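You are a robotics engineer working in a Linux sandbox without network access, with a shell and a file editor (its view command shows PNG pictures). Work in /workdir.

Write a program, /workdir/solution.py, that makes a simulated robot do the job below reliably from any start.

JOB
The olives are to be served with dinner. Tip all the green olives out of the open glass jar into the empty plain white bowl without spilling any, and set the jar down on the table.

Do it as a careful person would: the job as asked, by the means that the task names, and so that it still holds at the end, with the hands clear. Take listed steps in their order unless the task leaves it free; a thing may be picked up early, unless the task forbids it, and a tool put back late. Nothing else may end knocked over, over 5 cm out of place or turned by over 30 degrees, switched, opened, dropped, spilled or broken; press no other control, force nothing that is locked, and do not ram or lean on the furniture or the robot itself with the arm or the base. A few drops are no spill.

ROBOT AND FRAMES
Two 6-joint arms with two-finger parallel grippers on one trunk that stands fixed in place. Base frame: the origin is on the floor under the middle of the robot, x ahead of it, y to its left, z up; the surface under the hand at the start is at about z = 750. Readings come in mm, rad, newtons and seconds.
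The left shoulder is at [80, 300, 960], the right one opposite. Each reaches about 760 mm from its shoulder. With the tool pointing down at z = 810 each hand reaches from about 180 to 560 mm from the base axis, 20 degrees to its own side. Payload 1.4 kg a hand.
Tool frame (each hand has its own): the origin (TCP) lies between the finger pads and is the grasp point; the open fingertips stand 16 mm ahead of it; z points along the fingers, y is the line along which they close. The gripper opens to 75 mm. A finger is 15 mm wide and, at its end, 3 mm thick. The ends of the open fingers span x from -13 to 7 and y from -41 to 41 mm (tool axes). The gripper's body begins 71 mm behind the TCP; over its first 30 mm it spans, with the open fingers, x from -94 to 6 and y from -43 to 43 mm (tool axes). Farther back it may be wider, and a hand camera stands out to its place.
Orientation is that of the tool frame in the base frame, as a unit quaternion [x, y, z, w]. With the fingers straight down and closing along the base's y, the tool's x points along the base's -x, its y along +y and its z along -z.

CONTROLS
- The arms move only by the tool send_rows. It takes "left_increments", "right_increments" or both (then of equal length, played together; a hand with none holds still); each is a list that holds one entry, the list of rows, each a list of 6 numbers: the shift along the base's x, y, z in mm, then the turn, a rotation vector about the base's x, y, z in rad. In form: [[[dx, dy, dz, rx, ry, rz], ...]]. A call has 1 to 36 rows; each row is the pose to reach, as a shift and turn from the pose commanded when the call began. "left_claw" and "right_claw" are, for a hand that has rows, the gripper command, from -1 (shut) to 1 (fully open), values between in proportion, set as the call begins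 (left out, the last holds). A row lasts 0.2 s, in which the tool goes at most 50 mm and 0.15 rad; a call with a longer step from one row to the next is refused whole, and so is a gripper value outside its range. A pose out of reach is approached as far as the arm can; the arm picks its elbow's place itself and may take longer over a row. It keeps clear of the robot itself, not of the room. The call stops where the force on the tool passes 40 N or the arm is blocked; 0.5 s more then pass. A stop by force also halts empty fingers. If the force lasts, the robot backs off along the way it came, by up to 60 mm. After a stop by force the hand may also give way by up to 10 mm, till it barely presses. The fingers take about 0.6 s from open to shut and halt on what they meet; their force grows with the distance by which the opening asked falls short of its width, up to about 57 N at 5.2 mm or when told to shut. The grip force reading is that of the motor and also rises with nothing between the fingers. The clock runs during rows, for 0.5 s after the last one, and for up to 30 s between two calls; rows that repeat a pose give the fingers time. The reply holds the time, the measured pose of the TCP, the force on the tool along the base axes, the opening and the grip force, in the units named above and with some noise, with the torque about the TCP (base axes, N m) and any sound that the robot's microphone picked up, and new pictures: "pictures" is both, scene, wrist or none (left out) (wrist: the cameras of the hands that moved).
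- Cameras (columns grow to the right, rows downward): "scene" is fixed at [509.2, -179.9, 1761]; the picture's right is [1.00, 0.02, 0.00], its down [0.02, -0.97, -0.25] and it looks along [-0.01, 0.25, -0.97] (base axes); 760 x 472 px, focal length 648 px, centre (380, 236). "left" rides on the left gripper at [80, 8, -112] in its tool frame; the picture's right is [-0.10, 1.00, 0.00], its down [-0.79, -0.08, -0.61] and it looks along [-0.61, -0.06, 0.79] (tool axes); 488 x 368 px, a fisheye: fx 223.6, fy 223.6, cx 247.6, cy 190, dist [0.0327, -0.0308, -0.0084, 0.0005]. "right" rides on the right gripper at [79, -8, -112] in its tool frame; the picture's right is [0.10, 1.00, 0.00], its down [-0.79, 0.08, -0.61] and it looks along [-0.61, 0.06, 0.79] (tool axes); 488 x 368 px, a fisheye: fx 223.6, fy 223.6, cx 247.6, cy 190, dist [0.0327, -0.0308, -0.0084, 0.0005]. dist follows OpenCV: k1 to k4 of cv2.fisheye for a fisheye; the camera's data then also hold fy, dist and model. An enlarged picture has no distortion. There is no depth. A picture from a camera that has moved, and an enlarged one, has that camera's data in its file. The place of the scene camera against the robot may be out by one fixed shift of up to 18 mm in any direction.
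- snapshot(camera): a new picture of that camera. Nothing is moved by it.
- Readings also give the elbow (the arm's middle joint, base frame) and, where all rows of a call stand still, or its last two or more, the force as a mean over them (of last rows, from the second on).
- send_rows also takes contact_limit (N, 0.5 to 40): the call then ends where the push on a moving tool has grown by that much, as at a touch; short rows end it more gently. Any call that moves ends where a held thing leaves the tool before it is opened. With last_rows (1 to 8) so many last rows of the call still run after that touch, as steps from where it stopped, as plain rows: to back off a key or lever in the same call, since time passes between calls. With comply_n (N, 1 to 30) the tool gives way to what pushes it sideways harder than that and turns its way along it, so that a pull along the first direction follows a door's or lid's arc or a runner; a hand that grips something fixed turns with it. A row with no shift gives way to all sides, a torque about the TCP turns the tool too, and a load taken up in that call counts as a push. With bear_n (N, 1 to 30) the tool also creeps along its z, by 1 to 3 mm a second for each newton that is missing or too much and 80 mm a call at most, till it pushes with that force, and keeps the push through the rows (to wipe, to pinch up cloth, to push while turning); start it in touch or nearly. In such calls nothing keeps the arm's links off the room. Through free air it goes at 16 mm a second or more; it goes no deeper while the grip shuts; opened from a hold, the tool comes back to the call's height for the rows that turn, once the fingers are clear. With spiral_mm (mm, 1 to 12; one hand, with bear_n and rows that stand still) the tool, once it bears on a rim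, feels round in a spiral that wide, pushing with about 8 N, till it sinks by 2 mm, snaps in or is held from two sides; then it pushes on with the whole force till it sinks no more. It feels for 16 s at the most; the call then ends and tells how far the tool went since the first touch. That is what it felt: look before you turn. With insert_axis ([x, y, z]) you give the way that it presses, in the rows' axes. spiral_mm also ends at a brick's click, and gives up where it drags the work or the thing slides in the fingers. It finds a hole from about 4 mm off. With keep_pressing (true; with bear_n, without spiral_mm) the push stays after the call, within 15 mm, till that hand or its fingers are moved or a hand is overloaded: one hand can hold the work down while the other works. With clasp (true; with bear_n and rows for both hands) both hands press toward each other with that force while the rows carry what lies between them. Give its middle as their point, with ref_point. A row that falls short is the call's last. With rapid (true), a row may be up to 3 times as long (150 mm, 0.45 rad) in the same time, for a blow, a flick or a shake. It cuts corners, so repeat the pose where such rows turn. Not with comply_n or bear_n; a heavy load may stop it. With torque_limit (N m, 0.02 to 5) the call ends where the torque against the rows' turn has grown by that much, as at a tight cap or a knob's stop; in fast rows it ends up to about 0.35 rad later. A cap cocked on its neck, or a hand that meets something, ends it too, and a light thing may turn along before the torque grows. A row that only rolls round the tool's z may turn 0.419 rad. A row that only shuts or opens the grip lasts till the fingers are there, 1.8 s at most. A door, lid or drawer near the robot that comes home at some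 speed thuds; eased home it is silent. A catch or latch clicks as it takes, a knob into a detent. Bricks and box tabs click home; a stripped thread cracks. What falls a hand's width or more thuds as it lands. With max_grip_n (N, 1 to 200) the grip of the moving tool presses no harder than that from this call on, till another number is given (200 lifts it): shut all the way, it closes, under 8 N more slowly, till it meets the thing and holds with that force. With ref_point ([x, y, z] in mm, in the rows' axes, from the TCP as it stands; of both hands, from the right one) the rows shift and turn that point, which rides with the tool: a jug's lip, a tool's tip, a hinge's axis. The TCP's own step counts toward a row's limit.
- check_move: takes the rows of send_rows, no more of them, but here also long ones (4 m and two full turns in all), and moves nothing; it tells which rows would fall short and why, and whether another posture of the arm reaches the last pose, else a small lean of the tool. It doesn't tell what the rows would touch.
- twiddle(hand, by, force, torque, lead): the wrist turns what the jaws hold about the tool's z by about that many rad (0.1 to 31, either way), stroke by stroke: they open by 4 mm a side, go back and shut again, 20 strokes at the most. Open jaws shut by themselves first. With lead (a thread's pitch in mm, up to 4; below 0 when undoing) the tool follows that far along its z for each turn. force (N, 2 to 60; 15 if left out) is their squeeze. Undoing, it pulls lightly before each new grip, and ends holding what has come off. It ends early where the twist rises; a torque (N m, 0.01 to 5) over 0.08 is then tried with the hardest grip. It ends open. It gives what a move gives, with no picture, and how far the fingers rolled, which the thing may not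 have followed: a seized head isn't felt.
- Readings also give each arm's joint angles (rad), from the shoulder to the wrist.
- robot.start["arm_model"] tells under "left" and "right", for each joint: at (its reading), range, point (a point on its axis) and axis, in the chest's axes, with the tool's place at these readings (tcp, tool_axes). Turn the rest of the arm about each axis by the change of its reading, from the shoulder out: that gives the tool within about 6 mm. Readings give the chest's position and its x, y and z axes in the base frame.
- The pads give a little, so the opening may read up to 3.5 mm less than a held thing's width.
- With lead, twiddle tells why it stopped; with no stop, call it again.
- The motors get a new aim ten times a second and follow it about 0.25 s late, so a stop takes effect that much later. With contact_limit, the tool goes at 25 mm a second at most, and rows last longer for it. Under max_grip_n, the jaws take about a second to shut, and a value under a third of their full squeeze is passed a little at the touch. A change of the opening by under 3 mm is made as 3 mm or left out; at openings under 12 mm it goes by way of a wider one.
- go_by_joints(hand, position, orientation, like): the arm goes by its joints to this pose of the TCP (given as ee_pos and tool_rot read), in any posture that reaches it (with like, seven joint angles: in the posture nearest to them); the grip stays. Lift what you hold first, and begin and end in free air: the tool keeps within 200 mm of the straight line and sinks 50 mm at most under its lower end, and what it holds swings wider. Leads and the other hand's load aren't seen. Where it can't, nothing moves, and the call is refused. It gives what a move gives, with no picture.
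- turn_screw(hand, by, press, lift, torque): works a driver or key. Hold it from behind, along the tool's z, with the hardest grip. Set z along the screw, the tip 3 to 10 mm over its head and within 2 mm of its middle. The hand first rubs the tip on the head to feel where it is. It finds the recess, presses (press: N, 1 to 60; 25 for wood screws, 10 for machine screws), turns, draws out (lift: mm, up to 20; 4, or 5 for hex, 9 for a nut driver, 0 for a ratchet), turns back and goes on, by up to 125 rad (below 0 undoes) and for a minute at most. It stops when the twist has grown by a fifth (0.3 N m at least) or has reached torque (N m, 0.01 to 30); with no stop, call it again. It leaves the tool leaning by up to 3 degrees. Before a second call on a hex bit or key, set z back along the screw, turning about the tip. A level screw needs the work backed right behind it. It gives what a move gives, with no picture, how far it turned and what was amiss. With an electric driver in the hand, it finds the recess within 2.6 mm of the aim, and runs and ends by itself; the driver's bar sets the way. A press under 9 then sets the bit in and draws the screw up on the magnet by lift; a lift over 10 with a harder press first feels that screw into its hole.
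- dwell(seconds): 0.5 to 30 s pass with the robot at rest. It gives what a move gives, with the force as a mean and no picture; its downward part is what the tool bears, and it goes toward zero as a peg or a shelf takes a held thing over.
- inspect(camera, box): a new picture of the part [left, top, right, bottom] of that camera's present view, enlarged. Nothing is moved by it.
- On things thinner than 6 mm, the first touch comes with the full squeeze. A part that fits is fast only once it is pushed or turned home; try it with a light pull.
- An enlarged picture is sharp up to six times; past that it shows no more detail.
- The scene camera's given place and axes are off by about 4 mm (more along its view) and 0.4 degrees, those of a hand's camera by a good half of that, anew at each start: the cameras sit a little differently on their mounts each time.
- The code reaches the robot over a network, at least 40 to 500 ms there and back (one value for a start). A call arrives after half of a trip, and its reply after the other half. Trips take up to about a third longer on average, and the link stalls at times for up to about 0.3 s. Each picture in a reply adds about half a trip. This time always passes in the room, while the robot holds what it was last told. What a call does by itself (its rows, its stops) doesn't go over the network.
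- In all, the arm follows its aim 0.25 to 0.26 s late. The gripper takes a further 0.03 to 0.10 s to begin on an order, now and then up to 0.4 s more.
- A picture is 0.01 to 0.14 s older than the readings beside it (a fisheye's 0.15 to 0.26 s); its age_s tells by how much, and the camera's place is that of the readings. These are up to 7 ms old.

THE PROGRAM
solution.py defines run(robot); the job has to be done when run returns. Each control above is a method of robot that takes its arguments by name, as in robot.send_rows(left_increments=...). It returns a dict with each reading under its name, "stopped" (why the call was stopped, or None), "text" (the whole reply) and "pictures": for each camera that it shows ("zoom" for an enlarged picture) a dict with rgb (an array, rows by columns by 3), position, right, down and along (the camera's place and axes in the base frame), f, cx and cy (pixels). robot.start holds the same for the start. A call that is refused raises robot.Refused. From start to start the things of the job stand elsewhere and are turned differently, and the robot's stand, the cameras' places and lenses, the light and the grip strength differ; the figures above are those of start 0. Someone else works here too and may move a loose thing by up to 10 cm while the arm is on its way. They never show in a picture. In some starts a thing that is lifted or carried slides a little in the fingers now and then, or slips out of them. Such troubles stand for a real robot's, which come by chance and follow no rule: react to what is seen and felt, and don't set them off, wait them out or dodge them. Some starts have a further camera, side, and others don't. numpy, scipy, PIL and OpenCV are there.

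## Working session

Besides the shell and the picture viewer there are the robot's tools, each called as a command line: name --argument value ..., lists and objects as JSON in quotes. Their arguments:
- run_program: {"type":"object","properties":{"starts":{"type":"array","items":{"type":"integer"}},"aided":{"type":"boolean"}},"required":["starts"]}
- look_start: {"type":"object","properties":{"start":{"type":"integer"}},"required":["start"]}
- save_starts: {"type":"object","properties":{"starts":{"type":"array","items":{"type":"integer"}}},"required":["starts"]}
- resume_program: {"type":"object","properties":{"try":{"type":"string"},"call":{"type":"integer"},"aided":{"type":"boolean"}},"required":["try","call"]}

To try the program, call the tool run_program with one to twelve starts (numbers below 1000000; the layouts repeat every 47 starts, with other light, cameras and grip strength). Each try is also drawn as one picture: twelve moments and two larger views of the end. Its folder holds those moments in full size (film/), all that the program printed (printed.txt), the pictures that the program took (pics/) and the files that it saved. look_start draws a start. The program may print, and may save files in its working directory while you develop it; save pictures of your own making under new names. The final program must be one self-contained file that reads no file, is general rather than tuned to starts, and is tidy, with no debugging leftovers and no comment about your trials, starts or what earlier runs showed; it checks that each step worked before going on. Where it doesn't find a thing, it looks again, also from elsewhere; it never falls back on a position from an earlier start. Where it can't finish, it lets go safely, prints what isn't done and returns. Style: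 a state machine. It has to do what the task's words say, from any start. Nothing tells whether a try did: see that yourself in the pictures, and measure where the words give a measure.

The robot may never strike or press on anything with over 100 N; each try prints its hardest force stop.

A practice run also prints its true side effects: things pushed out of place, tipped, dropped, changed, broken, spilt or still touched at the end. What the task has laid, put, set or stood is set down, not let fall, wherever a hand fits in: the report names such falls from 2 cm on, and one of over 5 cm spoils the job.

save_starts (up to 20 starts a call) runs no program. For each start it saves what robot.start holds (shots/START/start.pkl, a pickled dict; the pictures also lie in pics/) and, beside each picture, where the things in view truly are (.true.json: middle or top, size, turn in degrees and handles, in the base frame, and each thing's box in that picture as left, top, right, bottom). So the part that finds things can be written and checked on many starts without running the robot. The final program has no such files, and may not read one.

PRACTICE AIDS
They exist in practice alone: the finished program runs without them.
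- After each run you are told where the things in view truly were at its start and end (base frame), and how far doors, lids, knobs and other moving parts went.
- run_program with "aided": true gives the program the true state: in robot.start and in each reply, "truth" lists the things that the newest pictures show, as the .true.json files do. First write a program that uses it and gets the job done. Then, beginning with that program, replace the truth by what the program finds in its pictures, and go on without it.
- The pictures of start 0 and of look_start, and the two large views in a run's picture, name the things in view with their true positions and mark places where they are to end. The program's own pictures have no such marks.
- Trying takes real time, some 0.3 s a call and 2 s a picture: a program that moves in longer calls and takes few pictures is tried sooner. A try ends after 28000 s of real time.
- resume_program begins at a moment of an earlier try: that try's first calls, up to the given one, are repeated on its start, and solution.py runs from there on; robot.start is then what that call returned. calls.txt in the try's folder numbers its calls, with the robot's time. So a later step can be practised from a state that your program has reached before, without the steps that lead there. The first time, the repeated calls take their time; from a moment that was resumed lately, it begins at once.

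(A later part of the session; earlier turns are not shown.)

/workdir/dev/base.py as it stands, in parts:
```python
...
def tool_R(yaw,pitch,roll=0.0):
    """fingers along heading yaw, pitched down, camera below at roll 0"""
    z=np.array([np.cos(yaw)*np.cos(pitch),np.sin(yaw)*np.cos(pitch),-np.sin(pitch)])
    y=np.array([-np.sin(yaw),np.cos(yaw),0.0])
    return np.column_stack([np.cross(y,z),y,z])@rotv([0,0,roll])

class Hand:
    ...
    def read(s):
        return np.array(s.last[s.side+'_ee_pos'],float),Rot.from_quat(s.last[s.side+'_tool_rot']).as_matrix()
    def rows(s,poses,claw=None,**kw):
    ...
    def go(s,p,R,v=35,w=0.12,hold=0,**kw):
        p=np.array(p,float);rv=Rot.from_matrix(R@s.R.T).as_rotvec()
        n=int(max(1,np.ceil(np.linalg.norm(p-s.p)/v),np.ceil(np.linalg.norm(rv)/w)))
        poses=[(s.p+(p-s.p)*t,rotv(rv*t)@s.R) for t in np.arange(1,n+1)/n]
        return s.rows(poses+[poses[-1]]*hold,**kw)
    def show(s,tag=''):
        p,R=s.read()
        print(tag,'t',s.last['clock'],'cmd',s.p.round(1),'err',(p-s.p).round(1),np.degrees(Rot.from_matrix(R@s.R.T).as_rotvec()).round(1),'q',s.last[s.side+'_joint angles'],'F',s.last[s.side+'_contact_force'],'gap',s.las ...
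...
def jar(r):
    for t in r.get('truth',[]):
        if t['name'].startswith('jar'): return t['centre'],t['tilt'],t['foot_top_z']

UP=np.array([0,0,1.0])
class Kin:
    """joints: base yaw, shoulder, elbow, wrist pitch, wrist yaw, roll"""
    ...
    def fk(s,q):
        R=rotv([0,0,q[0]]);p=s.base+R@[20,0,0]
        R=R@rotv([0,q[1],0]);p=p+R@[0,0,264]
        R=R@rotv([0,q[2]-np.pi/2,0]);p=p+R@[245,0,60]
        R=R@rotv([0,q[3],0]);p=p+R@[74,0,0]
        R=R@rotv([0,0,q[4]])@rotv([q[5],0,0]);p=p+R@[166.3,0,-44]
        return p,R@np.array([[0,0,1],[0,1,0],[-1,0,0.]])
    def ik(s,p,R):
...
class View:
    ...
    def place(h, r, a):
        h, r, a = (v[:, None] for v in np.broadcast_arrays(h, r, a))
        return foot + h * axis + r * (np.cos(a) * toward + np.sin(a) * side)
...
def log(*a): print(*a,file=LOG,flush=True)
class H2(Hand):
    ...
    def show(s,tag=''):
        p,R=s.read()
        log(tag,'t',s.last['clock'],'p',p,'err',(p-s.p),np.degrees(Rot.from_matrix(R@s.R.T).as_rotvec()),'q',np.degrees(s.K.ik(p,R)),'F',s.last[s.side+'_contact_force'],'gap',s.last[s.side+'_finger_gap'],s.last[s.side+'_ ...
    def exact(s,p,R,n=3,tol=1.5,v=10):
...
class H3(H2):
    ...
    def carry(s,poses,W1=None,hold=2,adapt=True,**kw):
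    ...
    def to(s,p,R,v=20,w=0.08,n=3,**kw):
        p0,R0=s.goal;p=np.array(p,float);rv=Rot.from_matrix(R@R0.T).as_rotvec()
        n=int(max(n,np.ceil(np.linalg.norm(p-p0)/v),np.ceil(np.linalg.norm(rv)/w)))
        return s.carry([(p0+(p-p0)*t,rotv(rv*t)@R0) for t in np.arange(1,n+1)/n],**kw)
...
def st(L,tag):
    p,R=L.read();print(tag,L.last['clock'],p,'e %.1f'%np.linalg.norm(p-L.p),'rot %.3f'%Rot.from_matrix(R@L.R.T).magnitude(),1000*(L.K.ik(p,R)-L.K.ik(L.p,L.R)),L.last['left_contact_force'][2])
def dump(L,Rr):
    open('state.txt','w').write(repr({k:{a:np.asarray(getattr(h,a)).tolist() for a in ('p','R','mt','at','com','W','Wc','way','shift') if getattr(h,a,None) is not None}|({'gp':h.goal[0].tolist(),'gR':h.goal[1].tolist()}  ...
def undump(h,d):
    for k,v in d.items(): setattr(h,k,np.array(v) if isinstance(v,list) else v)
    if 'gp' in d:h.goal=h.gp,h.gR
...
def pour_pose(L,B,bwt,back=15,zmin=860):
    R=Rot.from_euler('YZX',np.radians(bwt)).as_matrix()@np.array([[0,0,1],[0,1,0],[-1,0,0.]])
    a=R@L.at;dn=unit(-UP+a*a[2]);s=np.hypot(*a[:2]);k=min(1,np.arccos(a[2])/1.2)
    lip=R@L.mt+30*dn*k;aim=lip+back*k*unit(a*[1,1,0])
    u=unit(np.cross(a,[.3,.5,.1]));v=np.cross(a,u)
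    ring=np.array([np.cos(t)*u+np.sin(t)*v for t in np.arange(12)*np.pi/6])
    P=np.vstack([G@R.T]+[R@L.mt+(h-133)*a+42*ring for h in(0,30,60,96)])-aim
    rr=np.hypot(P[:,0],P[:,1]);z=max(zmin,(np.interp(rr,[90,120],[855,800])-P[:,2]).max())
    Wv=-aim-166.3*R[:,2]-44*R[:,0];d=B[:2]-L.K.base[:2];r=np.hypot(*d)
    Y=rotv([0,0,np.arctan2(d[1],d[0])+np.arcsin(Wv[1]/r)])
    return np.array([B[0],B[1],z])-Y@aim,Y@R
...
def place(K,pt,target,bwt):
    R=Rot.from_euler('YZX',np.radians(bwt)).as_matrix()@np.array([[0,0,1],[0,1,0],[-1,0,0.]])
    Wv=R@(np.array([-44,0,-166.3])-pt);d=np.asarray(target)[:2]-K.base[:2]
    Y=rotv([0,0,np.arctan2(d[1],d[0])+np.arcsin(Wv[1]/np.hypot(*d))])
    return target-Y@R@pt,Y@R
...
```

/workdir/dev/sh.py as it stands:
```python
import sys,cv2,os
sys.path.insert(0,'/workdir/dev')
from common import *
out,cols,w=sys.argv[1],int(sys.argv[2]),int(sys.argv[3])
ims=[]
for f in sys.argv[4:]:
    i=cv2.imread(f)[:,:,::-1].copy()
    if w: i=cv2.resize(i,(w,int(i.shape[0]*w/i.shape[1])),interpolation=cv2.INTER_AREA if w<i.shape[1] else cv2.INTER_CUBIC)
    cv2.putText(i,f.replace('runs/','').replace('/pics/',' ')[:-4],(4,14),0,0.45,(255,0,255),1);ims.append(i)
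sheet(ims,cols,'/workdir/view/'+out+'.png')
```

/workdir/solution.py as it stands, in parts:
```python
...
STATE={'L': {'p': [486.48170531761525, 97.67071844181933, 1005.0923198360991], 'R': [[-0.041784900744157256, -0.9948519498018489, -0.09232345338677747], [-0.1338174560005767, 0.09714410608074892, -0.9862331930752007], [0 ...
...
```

resume_program --try "020_start2" --call 21 --aided true

```text
start 2: the program ran to its end; ended at 126 s after 36 calls; force stops 0; side effects: pickle jar tipped; pickle jar is still touched; picture: runs/021_start2/film.png
truly, at the start (base frame, mm): jar of green olives middle [485.0, 98.0, 816.0], turned 50.0 degrees; cereal bowl middle [448.0, -74.0, 784.0], turned -156.0 degrees; lid middle [500.0, 300.0, 757.0], turned -90.0 degrees; dinner fork middle [655.0, -333.0, 772.0], turned 19.0 degrees; piece of stuffing middle [713.0, -270.0, 769.0], turned -51.0 degrees; piece of stuffing middle [734.0, -277.0, 768.0], turned -90.0 degrees; place mat middle [781.0, -276.0, 752.0], turned -90.0 degrees; dinner plate middle [790.0, -284.0, 765.0], turned -90.0 degrees; stuffed squash middle [803.0, -239.0, 783.0]
truly, at the end (base frame, mm): jar of green olives middle [447.0, -94.0, 911.0], turned 124.0 degrees; cereal bowl middle [448.0, -74.0, 784.0], turned -156.0 degrees; dinner fork middle [655.0, -333.0, 772.0], turned 19.0 degrees; piece of stuffing middle [713.0, -270.0, 769.0], turned -51.0 degrees; piece of stuffing middle [734.0, -277.0, 768.0], turned -90.0 degrees; lid middle [500.0, 300.0, 757.0], turned -90.0 degrees; place mat middle [781.0, -276.0, 752.0], turned -90.0 degrees; dinner plate middle [790.0, -284.0, 765.0], turned -90.0 degrees; stuffed squash middle [803.0, -239.0, 783.0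]; pint glass middle [857.0, -2.0, 829.0], turned -90.0 degrees
over 48.5 [447.5 -76.6 982.3] e 34.6 rot 0.109 [-1.2 28.3 22.6 12.5 85.5 -4.5] -4.5
[ 60. -75. -85.] tilt 35 W 5.8 53.6 [461.9 -83.7 971.9] e 35.7 rot 0.127 [ -1.5  37.4  18.6  31.3  73.8 -17.6] -4.6
[ 40. -72. -75.] tilt 64 W 5.7 59.4 [464.7 -84.3 908.7] e 32.2 rot 0.155 [ -1.9  32.7  22.8  70.4  56.2 -20. ] -5.3
[ 15. -70. -75.] tilt 88 W 6.5 65.5 [455.9 -79.9 883.9] e 34.2 rot 0.175 [ -1.   39.1  25.1  84.   30.6 -25.7] -5.4
[ 15. -70. -65.] tilt 98 W 7.1 70.2 [452.5 -77.6 885.2] e 37.6 rot 0.177 [ 1.  41.7 25.8 96.8 33.8 -9.9] -6.8
[ 15. -70. -60.] tilt 101 W 6.6 74.4 [451.  -77.5 891.3] e 34.5 rot 0.164 [ 0.3 35.5 25.  96.4 31.8 -4.1] -6.3
[ 15. -70. -55.] tilt 104 W 6.6 78.6 [449.6 -76.  887.3] e 34.4 rot 0.163 [ 2.  39.1 20.7 90.6 32.  -9.9] -6.3
[ 15. -70. -50.] tilt 109 W 6.8 82.7 [446.7 -74.7 884.6] e 35.9 rot 0.160 [  1.5  37.1  23.5 100.1  32.    5. ] -7.0
[ 15. -70. -45.] tilt 113 W 6.9 86.8 [445.5 -73.7 883.9] e 36.2 rot 0.156 [ 2.3 40.1 23.7 87.5 31.6 -1.4] -6.5
[ 15. -70. -40.] tilt 117 W 6.6 91.0 [443.6 -72.3 883.9] e 34.5 rot 0.161 [  2.9  35.3  27.9  82.5  32.7 -11.8] -4.1
[ 15. -70. -35.] tilt 122 W 5.7 95.2 [443.1 -72.8 884.8] e 28.9 rot 0.127 [ 0.8 30.3 20.3 70.9 29.8 -2.1] -4.1
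[ 15. -70. -30.] tilt 124 W 6.2 99.3 [439.  -69.9 874.1] e 31.9 rot 0.134 [ 1.4 33.7 23.8 70.7 26.6 -3.4] -6.7
[ 15. -70. -25.] tilt 128 W 5.8 103.5 [440.7 -69.8 875.8] e 29.3 rot 0.125 [ 1.6 32.4 15.  75.  27.8  1.4] -5.2
[ 15. -70. -20.] tilt 131 W 5.4 107.6 [439.1 -68.1 872.9] e 26.6 rot 0.116 [ 1.4 26.9 19.3 61.4 27.  -5.4] -4.6
[ 15. -70. -15.] tilt 134 W 5.0 111.8 [438.8 -66.7 866.5] e 24.2 rot 0.101 [ 0.6 23.1 16.9 60.5 26.9  3.3] -3.9
[ 15. -70. -10.] tilt 137 W 4.9 115.9 [438.6 -65.2 862.6] e 23.4 rot 0.095 [ 0.1 26.1 14.4 47.4 24.7 -4.3] -4.2
[ 15. -70.   0.] tilt 141 W 4.6 120.7 [440.2 -61.9 863.3] e 21.7 rot 0.089 [-2.4 19.9 18.5 43.2 26.9 -3.9] -4.9
[ 15. -70.  10.] tilt 143 W 4.7 125.4 [446.4 -58.5 860.4] e 22.3 rot 0.090 [-2.5 17.5 17.5 54.8 26.   3.3] -4.3
```

```bash
cd /workdir && python3 dev/sh.py a 5 320 $(ls runs/021_start2/pics/*zoom.png | tail -15);  python3 dev/sh.py b 4 400 $(ls runs/021_start2/pics/*left.png | tail -16)
```

```text
(no output)
```

View /workdir/view/a.png

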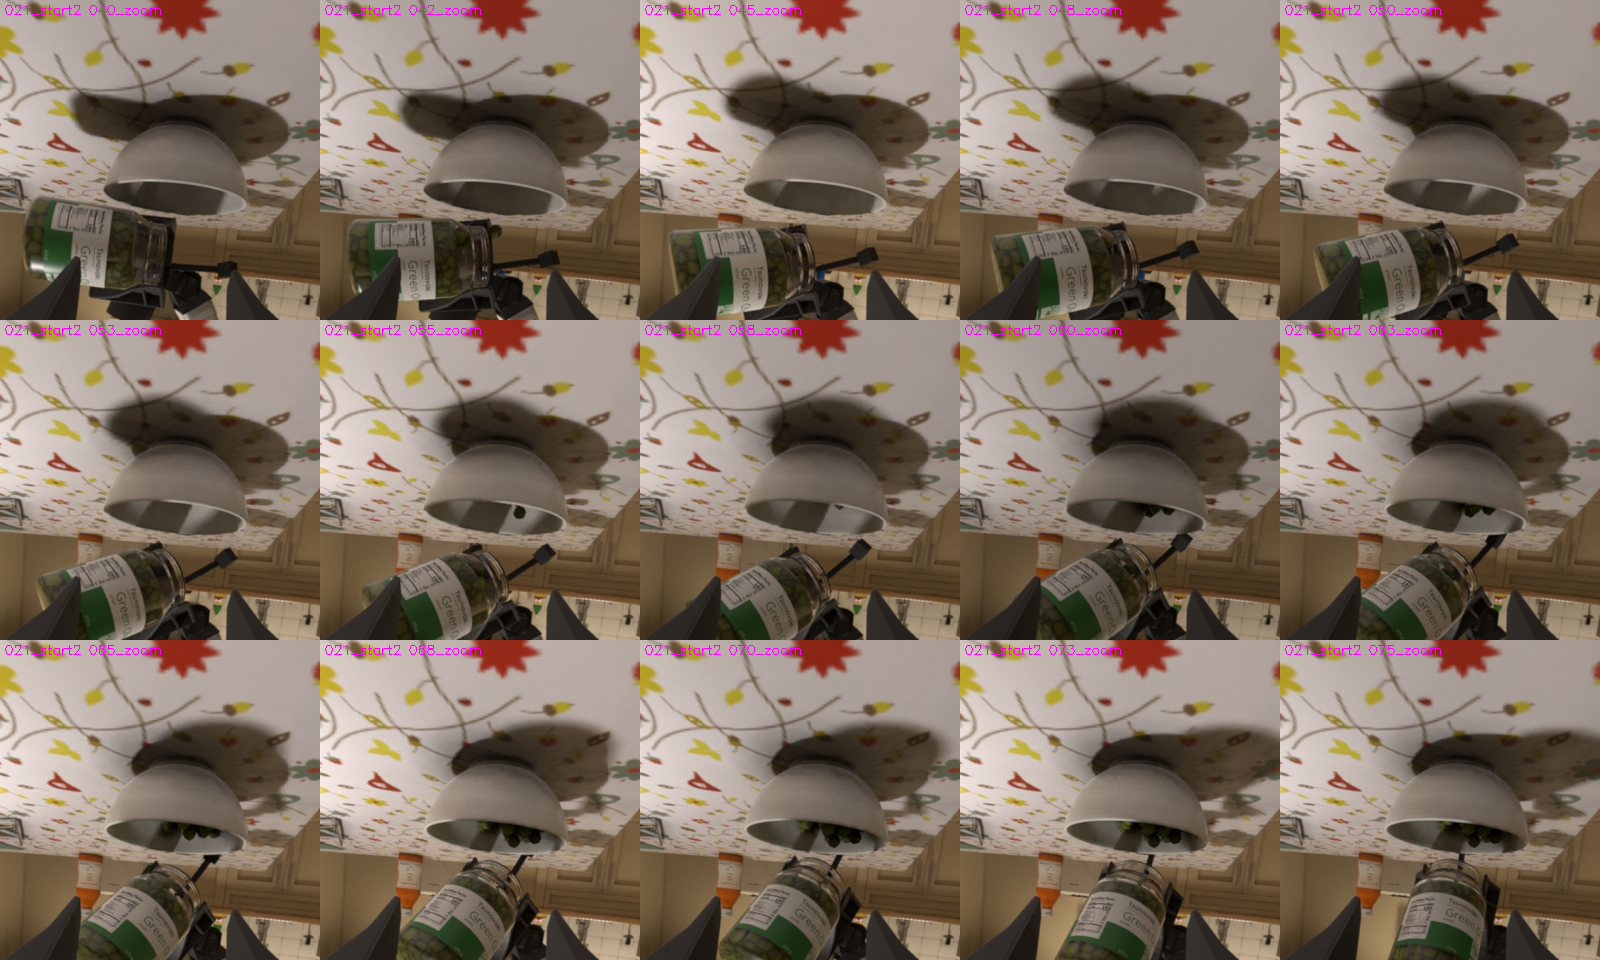

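View /workdir/view/b.png

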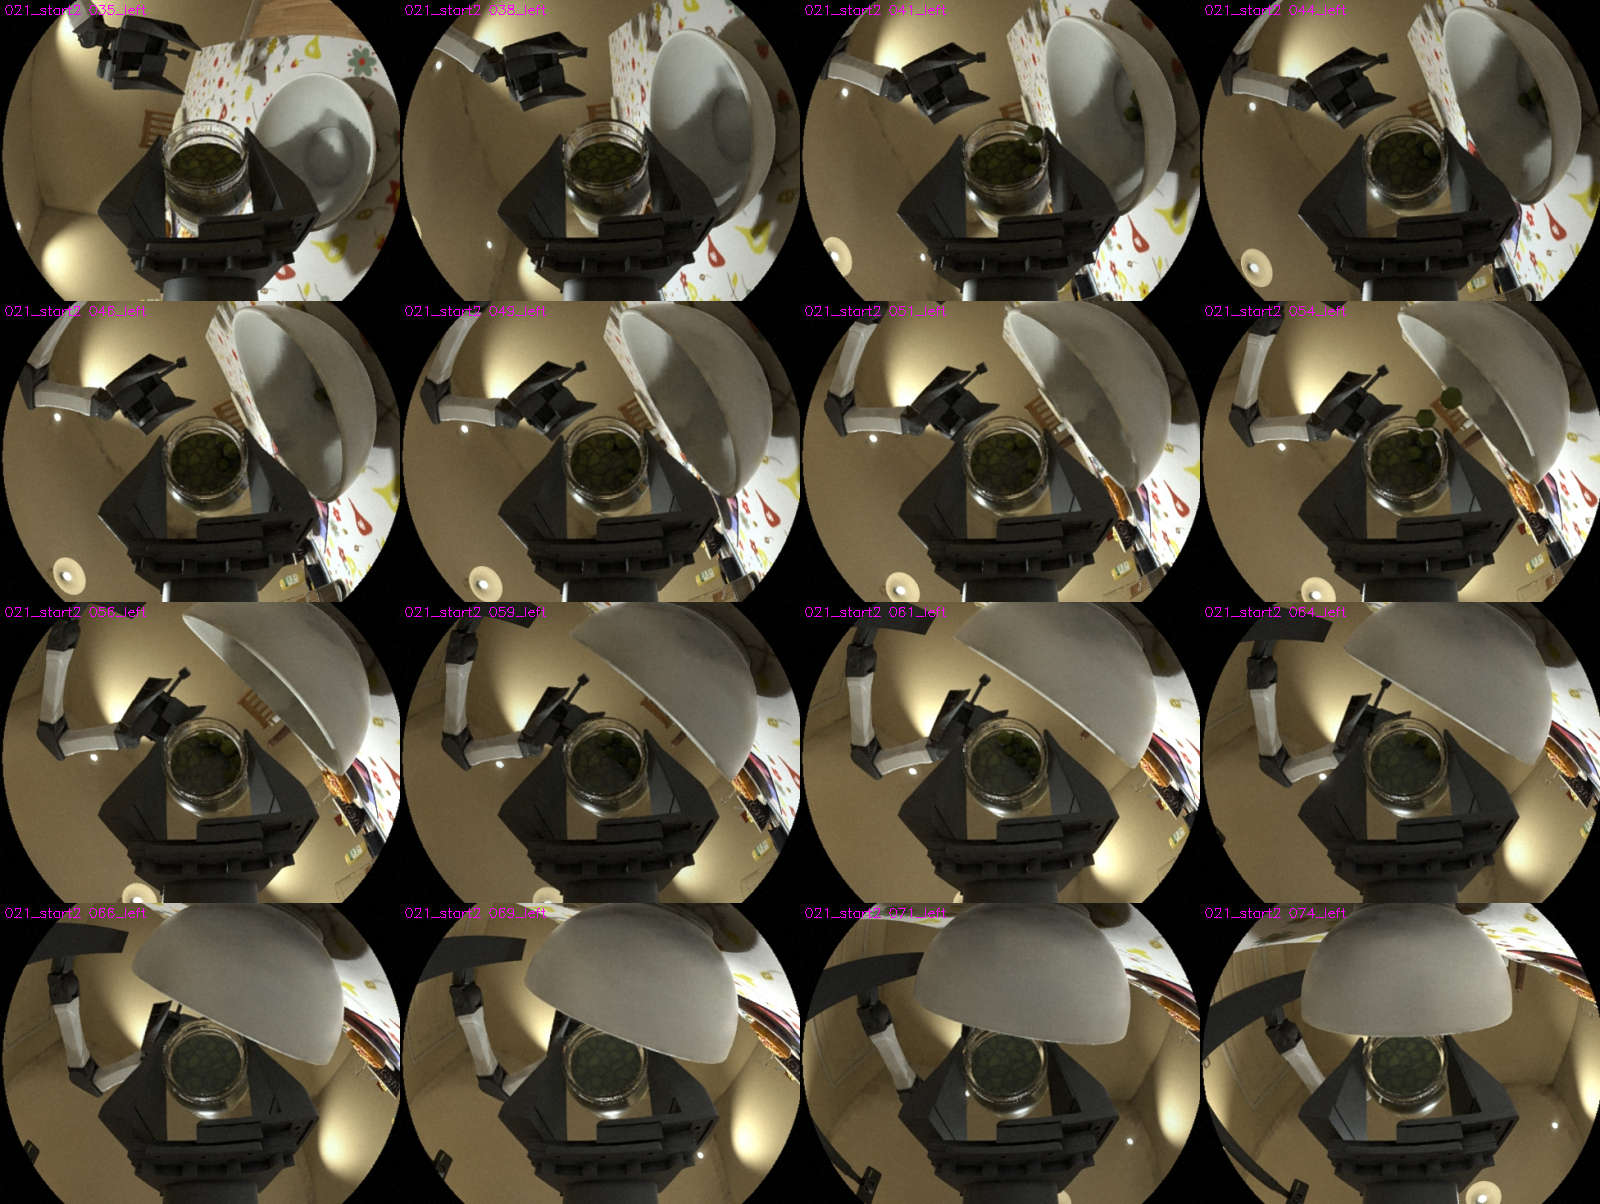

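```bash
cd /workdir && python3 dev/sh.py a 2 760 runs/021_start2/pics/075_zoom.png runs/021_start2/pics/058_zoom.png $(ls runs/021_start2/film/* | tail -1) $(ls runs/021_start2/film/* | tail -5|head -1); grep carry runs/021_start2/log.txt | sed 's/.*F //' ; grep -E "gripper_force|moment" runs/021_start2/log.txt; tail -2 runs/021_start2/calls.txt
```

```text
None gap 66.3 ([453.0, -78.0, 912.0], 5, [840.0, 984.0]) None
[4.27, -0.87, -5.1] gap 66.3 ([497.0, -97.0, 912.0], 35, [824.0, 1000.0]) None
[0.38, 0.04, -4.17] gap 66.3 ([520.0, -105.0, 874.0], 64, [792.0, 956.0]) None
[0.52, -0.27, -4.83] gap 66.3 ([518.0, -101.0, 875.0], 88, [814.0, 936.0]) None
[-1.15, 0.08, -6.04] gap 66.0 ([513.0, -102.0, 888.0], 98, [820.0, 956.0]) None
[0.66, -0.18, -5.36] gap 64.9 ([505.0, -113.0, 898.0], 101, [827.0, 969.0]) None
[-0.13, 0.21, -5.07] gap 64.9 ([502.0, -112.0, 898.0], 104, [825.0, 972.0]) None
[-0.23, 0.22, -6.13] gap 64.9 ([497.0, -111.0, 900.0], 109, [824.0, 977.0]) None
[-0.24, 0.16, -5.96] gap 64.9 ([494.0, -110.0, 905.0], 113, [826.0, 984.0]) None
[0.03, 0.22, -5.17] gap 64.9 ([489.0, -109.0, 909.0], 117, [828.0, 990.0]) None
[0.5, -0.33, -4.88] gap 64.9 ([484.0, -110.0, 915.0], 122, [833.0, 997.0]) None
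[1.17, -0.56, -5.88] gap 64.9 ([478.0, -107.0, 907.0], 124, [825.0, 989.0]) None
[3.37, -1.75, -6.2] gap 64.9 ([475.0, -107.0, 913.0], 128, [831.0, 995.0]) None
[0.12, -0.24, -4.54] gap 64.9 ([469.0, -105.0, 913.0], 131, [832.0, 994.0]) None
[0.43, -0.46, -4.4] gap 64.6 ([464.0, -104.0, 910.0], 134, [830.0, 989.0]) None
[1.13, -0.66, -4.02] gap 64.6 ([459.0, -102.0, 908.0], 137, [831.0, 985.0]) None
[2.2, -1.1, -4.03] gap 64.6 ([450.0, -99.0, 912.0], 141, [829.0, 996.0]) None
[0.2, -0.25, -3.77] gap 64.6 ([447.0, -94.0, 911.0], 143, [824.0, 998.0]) None
left_moment: [0.12, -0.02, -0.02]
left_gripper_force: 53.6
right_moment: [-0.08, 0.02, -0.01]
right_gripper_force: 0.1
56 125.4 s send_rows
57 125.7 s inspect
```

View /workdir/view/a.png

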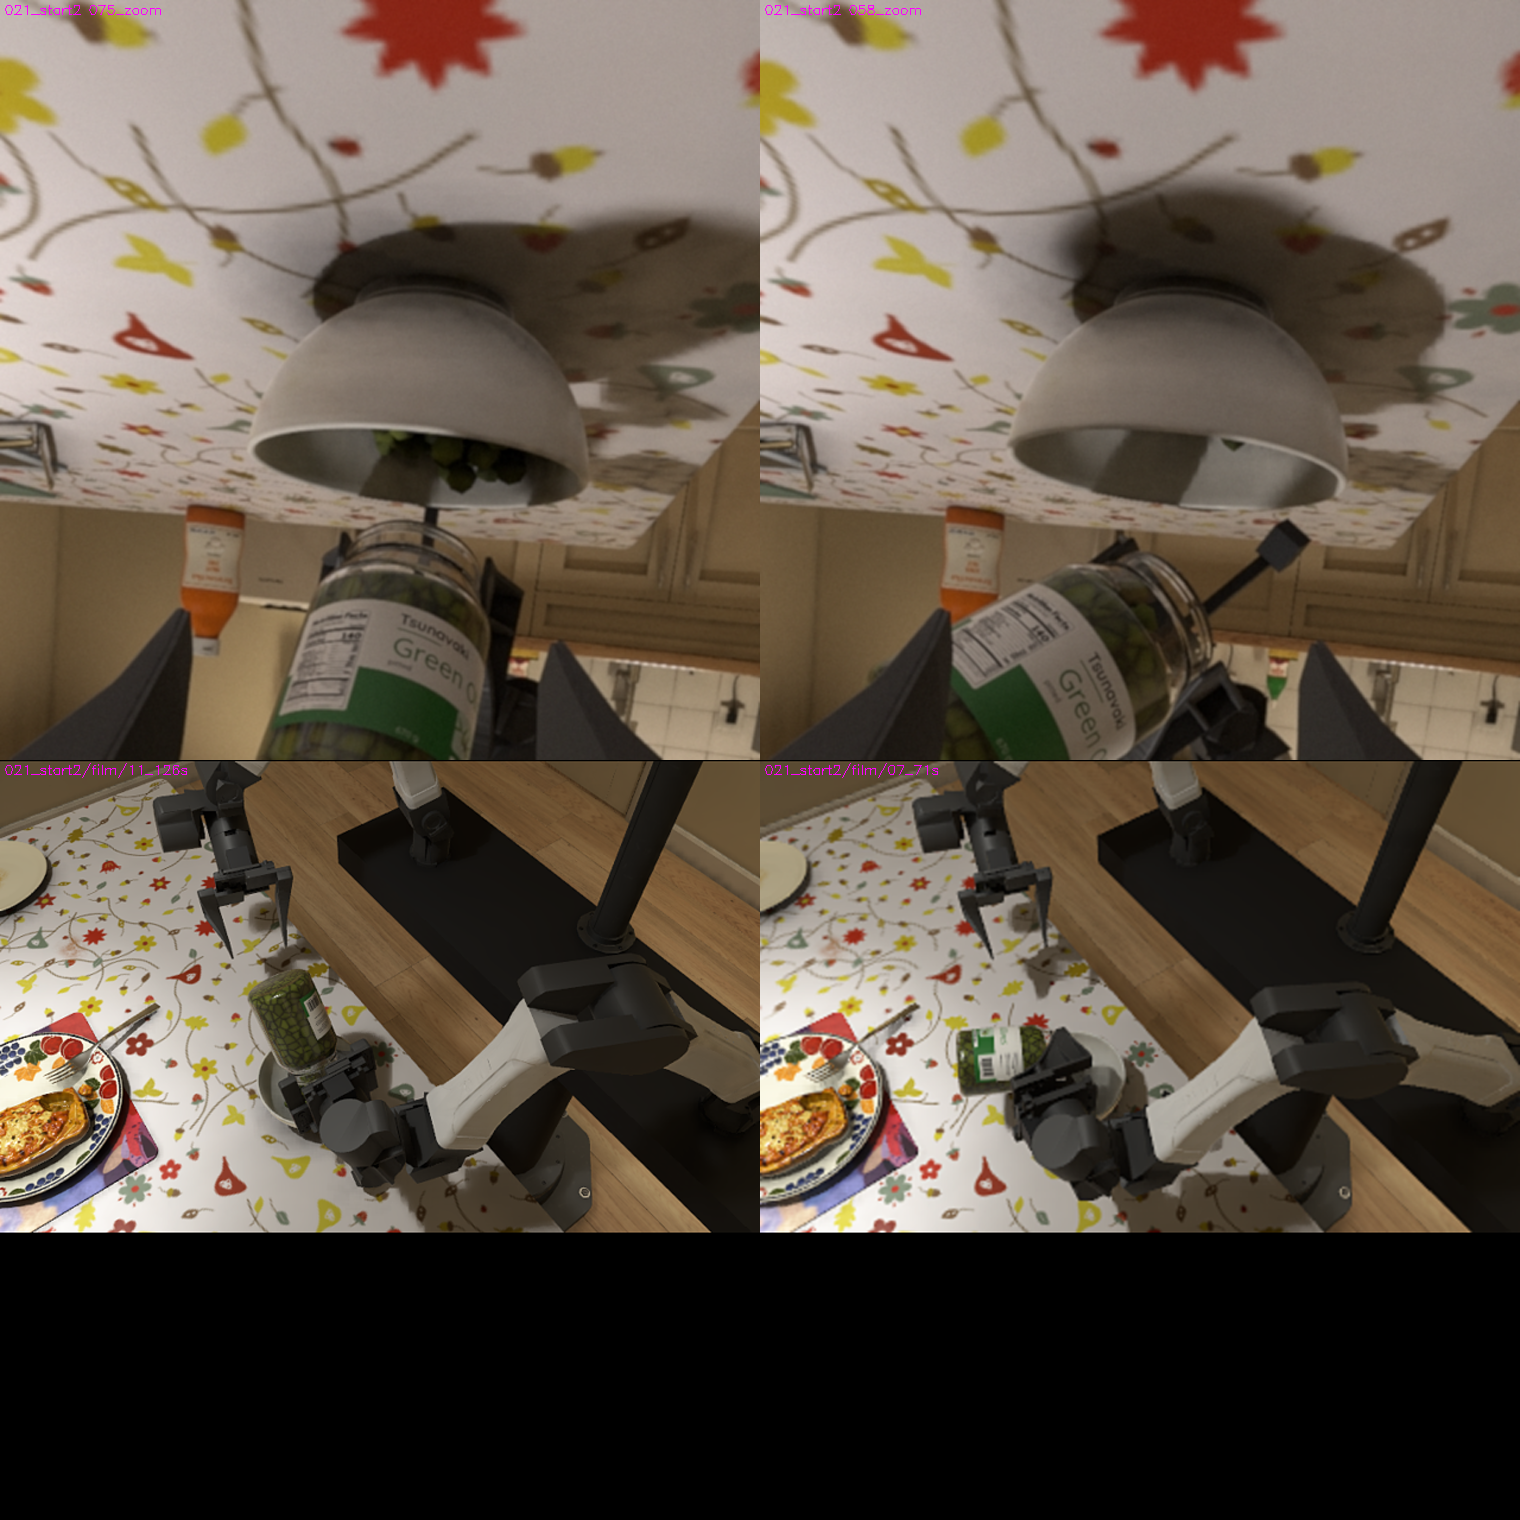

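```bash
cd /workdir && sed -i 's/np.interp(rr,\[90,120\],\[855,800\])/np.interp(rr,[85,100],[840,775])/' dev/base.py; cp dev/base.py solution.py; echo "STATE=$(cat runs/021_start2/state.txt)" >> solution.py; cat >> solution.py <<'E'
def run(robot):
    B=np.array([448,-74.])
    L=H3(robot,'left');Rr=H2(robot,'right');undump(L,STATE['L']);undump(Rr,STATE['R'])
    Rr.go([400,-240,1010],tool_R(1.25,0.95,0.));Rr.show()
    def look(tag):
        st(L,'%s tilt %d W %.1f'%(tag,jar(L.last)[1],L.W));robot.inspect(camera='right',box=[140,10,360,230])
    def jgo(p,bwt,n=15):
        q0=L.K.ik(*L.goal);q1=L.K.ik(*place(L.K,np.zeros(3),np.array(p,float),bwt))
        L.carry([L.K.fk(q0+(q1-q0)*k/n) for k in range(1,n+1)],hold=8,pictures='wrist');look(bwt)
    def shake(d,n=6):
        p,R=L.p,L.R
        L.rows([(p+[0,0,d],R),(p,R)]*n+[(p,R)]*5,rapid=True,pictures='wrist');look('shake')
    jgo([446,-60,900],(15,-70,10))
    shake(30)
    jgo([446,-66,960],(-35,-60,-35),25)
    shake(30)
    jgo([450,-70,960],(15,-70,-60),25)
    jgo([450,-76,985],(78,-75,-98),25)
    jgo([485,98,940],(78,-75,-98),25)
    robot.inspect(camera='left',box=[150,80,350,280])
    robot.inspect(camera='scene',box=[150,150,400,400])
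    log(L.last['text']);dump(L,Rr)
E
python3 - <<'E'
exec(open('/workdir/solution.py').read())
K=Kin('left')
print(np.degrees(K.ik(*place(K,np.zeros(3),np.array([446,-66,960.]),(-35,-60,-35)))),np.degrees(Kin('right').ik(np.array([400,-240,1010]),tool_R(1.25,0.95,0.))))
E
```

```text
[ -26.4   53.3  105.3 -103.6  -60.   -35. ] [  0.4   7.1  91.9  68.   33.4 -67.3]
```

resume_program --try "021_start2" --call 57 --aided true

```text
start 2: the program ran to its end; ended at 170 s after 17 calls; force stops 0; side effects: pickle jar tipped; pickle jar is still touched; picture: runs/022_start2/film.png
truly, at the start (base frame, mm): jar of green olives middle [485.0, 98.0, 816.0], turned 50.0 degrees; cereal bowl middle [448.0, -74.0, 784.0], turned -156.0 degrees; lid middle [500.0, 300.0, 757.0], turned -90.0 degrees; dinner fork middle [655.0, -333.0, 772.0], turned 19.0 degrees; piece of stuffing middle [713.0, -270.0, 769.0], turned -51.0 degrees; piece of stuffing middle [734.0, -277.0, 768.0], turned -90.0 degrees; place mat middle [781.0, -276.0, 752.0], turned -90.0 degrees; dinner plate middle [790.0, -284.0, 765.0], turned -90.0 degrees; stuffed squash middle [803.0, -239.0, 783.0]
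truly, at the end (base frame, mm): jar of green olives middle [515.0, 27.0, 909.0], turned 19.0 degrees; cereal bowl middle [448.0, -74.0, 784.0], turned -156.0 degrees; lid middle [500.0, 300.0, 757.0], turned -90.0 degrees; dinner fork middle [655.0, -333.0, 772.0], turned 19.0 degrees; pint glass middle [857.0, -2.0, 829.0], turned -90.0 degrees; piece of stuffing middle [713.0, -270.0, 769.0], turned -51.0 degrees; piece of stuffing middle [734.0, -277.0, 768.0], turned -90.0 degrees; tongs middle [882.0, 223.0, 765.0], turned -90.0 degrees
(15, -70, 10) tilt 110 W 5.0 132.9 [444.6 -59.6 898.5] e 24.4 rot 0.099 [-1.3 19.4 22.2 51.1 25.1 -3.2] -3.3
shake tilt 110 W 5.0 137.4 [446.6 -60.9 907.1] e 15.5 rot 0.079 [-1.9  6.  15.6 50.3 25.1 -4.2] -0.2
(-35, -60, -35) tilt 118 W 8.3 142.4 [458.7 -70.4 939.6] e 47.0 rot 0.213 [ -0.1 -39.6  13.  396.1 -87.2 253.4] -3.0
shake tilt 119 W 8.3 146.9 [456.8 -70.9 943.4] e 43.0 rot 0.212 [ -3.2 -53.1  23.8 396.8 -80.1 247.2] -1.0
(15, -70, -60) tilt 91 W 7.2 154.8 [467.1 -79.5 966.5] e 42.0 rot 0.154 [  -6.7  152.6 -328.4  646.4  -47.3  404.9] -3.3
(78, -75, -98) tilt 63 W 10.2 160.6 [461.4 -87.2 964.5] e 67.9 rot 0.261 [ -12.2  340.  -417.8  143.6   -8.6  323.5] -5.9
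(78, -75, -98) tilt 63 W 8.7 168.5 [501.1  84.6 948.6] e 51.2 rot 0.261 [ -31.7  124.3   99.7 -799.2   12.8 -316.2] -5.0
```

```bash
cd /workdir && python3 dev/sh.py a 5 320 $(ls runs/022_start2/pics/*zoom.png | tail -9) $(ls runs/022_start2/pics/*left.png | tail -6)
```

```text
(no output)
```

View /workdir/view/a.png

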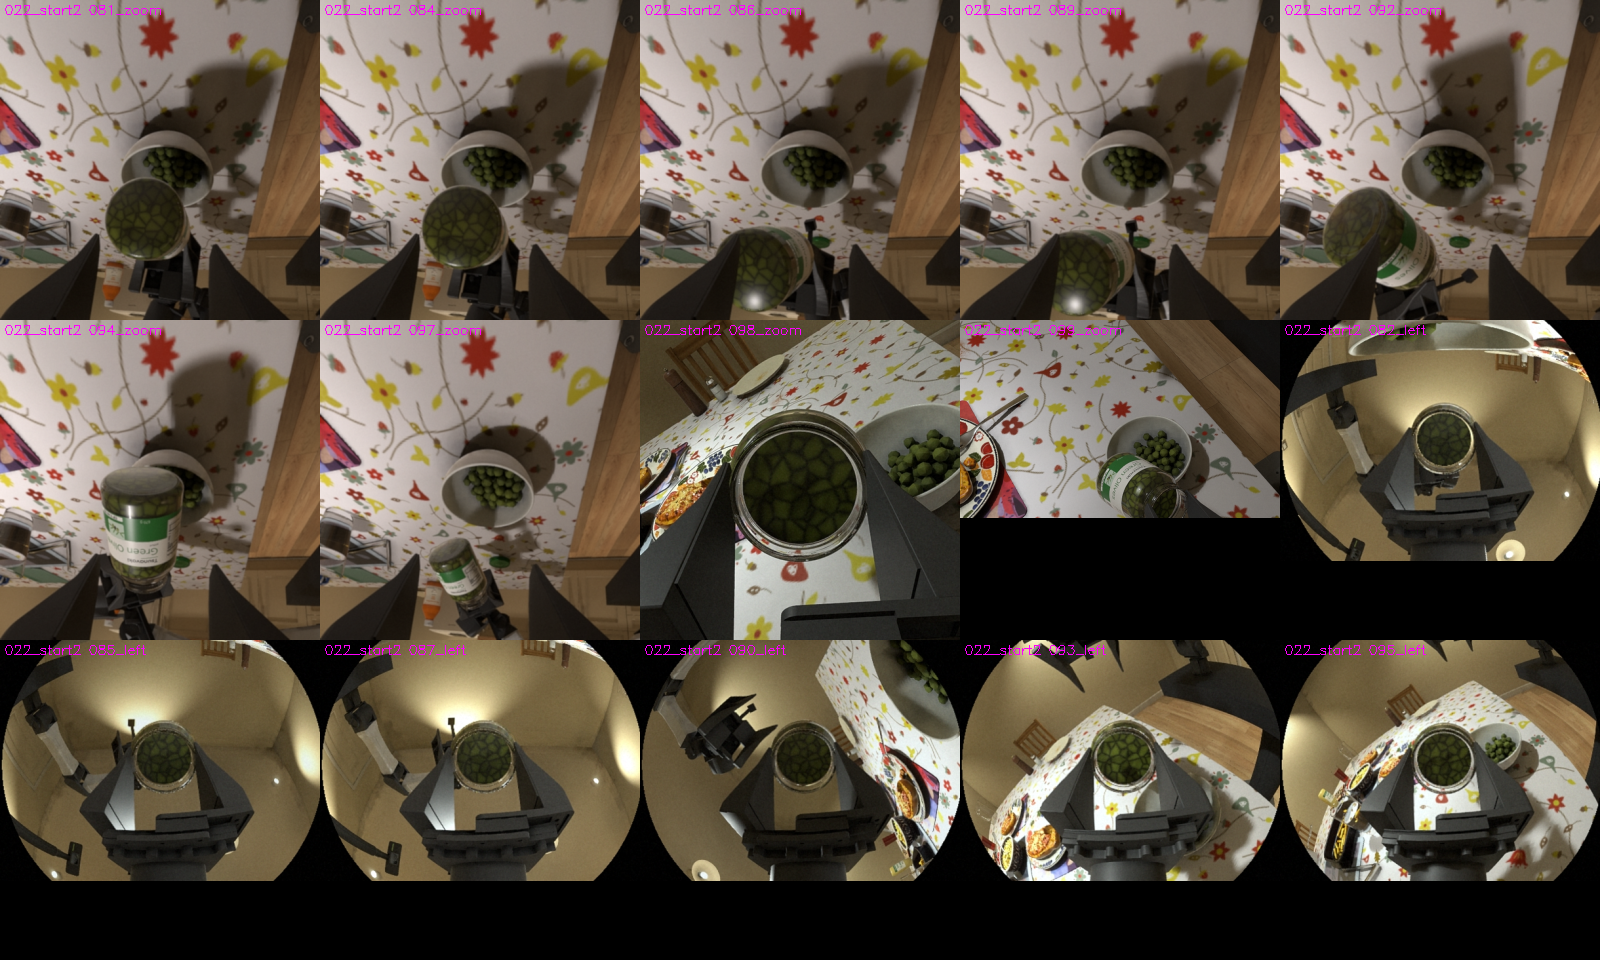

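```bash
cd /workdir && cp dev/base.py solution.py; cat >> solution.py <<'E'
def run(robot):
    T={t['name']:t for t in robot.start['truth']}
    J=np.array(T['jar of green olives']['centre'])
    L=H3(robot,'left');K=L.K
    BWT=(85,-75,-95)
    def jl(q0,q1,step=0.1):
        n=int(np.abs(q1-q0).sum()/step)+2;return [K.fk(q0+(q1-q0)*k/n) for k in range(1,n+1)]
    L.go(L.p+[0,0,100],L.R)
    L.rows(jl(K.ik(L.p,L.R),K.ik(*place(K,np.zeros(3),np.array([J[0],J[1],960]),BWT)),0.14))
    for pt,h in (((-16,0,5),121),((-16,0,5),124),((-10,0,9),121),((-24,0,-3),121),((-16,0,5),118),((-35,0,-14),121)):
        pt=np.array(pt,float)
        J=np.array(jar(robot.snapshot(camera='left'))[0])
        P=lambda h,bwt=BWT:place(K,pt,np.array([J[0]-2,J[1]-1,750.+h]),bwt)
        L.exact(*P(145),n=2);L.exact(*P(h),n=4,tol=0.8,v=5)
        L.go(L.p,L.R,claw=-1,hold=4);p,R=L.read();out=['%s h %.1f gap %.1f f %.0f'%(pt,(p+R@pt)[2]-750,L.last['left_finger_gap'],L.last['left_gripper_force'])]
        robot.inspect(camera='left',box=[150,130,330,310])
        L.at=UP@R;L.com=pt-62*L.at;L.goal=p,R;L.W=6.5;L.Wc=0
        r=L.to(p+[0,0,40],R,v=5,n=6,hold=0);out.append('up %d %.1f'%(jar(r)[1],r['left_finger_gap']))
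        for w in (-55,-40,-25,-10,-75):
            r=L.carry(jl(K.ik(*L.goal),K.ik(*P(h+40,(85,w,-95)))),hold=6,adapt=False);out.append('| %d: %d %.1f'%(w+75,jar(r)[1],r['left_finger_gap']))
            if w>-75 and w+75-jar(r)[1]>9:
                r=L.carry(jl(K.ik(*L.goal),K.ik(*P(h+40,(85,w-jar(r)[1],-95)))),hold=2,adapt=False);out.append('back %d'%jar(r)[1]);break
        print(*out)
        g,R=L.goal;low=jar(r)[2][0]-750
        L.to(g-[0,0,low],R,v=5,adapt=False);L.to(*L.goal,W1=0,n=8,adapt=False)
        L.go(L.p,L.R,claw=1,hold=3);L.go(L.p+[0,0,50],L.R)
        L.rows(jl(K.ik(L.p,L.R),K.ik(*P(160))))
E
```

```text
(no output)
```

run_program --starts '[2]' --aided true

```text
start 2: the program ran to its end; ended at 242 s after 108 calls; force stops 0; side effects: none; picture: runs/023_start2/film.png
truly, at the start (base frame, mm): jar of green olives middle [485.0, 98.0, 816.0], turned 50.0 degrees; cereal bowl middle [448.0, -74.0, 784.0], turned -156.0 degrees; lid middle [500.0, 300.0, 757.0], turned -90.0 degrees; dinner fork middle [655.0, -333.0, 772.0], turned 19.0 degrees; piece of stuffing middle [713.0, -270.0, 769.0], turned -51.0 degrees; piece of stuffing middle [734.0, -277.0, 768.0], turned -90.0 degrees; place mat middle [781.0, -276.0, 752.0], turned -90.0 degrees; dinner plate middle [790.0, -284.0, 765.0], turned -90.0 degrees; stuffed squash middle [803.0, -239.0, 783.0]
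truly, at the end (base frame, mm): jar of green olives middle [456.0, 61.0, 816.0], turned 15.0 degrees; cereal bowl middle [448.0, -74.0, 784.0], turned -156.0 degrees; dinner fork middle [655.0, -333.0, 772.0], turned 19.0 degrees; lid middle [500.0, 300.0, 757.0], turned -90.0 degrees; piece of stuffing middle [713.0, -270.0, 769.0], turned -51.0 degrees; piece of stuffing middle [734.0, -277.0, 768.0], turned -90.0 degrees; place mat middle [781.0, -276.0, 752.0], turned -90.0 degrees; dinner plate middle [790.0, -284.0, 765.0], turned -90.0 degrees; pint glass middle [857.0, -2.0, 829.0], turned -90.0 degrees; stuffed squash middle [803.0, -239.0, 783.0]
[-16.   0.   5.] h 122.4 gap 64.6 f 55 up 1 64.6 | 20: 11 64.6 | 35: 12 63.9 back 1
[-16.   0.   5.] h 124.6 gap 63.2 f 56 up 0 62.6 | 20: 19 62.9 | 35: 34 62.9 | 50: 49 62.9 | 65: 61 62.9 | 0: 4 62.9
[-10.   0.   9.] h 120.4 gap 64.6 f 55 up 0 64.3 | 20: 20 64.3 | 35: 25 62.9 back 1
[-24.   0.  -3.] h 122.0 gap 62.9 f 55 up 1 62.9 | 20: 19 62.9 | 35: 34 62.9 | 50: 3 62.9 back 1
STOP stopped in row 9 (left hand): the held thing left the tool; the commanded pose is now the measured one
[-16.   0.   5.] h 119.5 gap 64.6 f 55 up 0 0.0 | 20: 0 0.0 back 0
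[-35.   0. -14.] h 120.7 gap 61.9 f 55 up 1 61.9 | 20: 20 61.9 | 35: 35 61.9 | 50: 50 61.9 | 65: 4 62.2 back 19
```

```bash
cd /workdir && python3 dev/sh.py a 3 520 runs/023_start2/pics/*zoom.png
```

```text
(no output)
```

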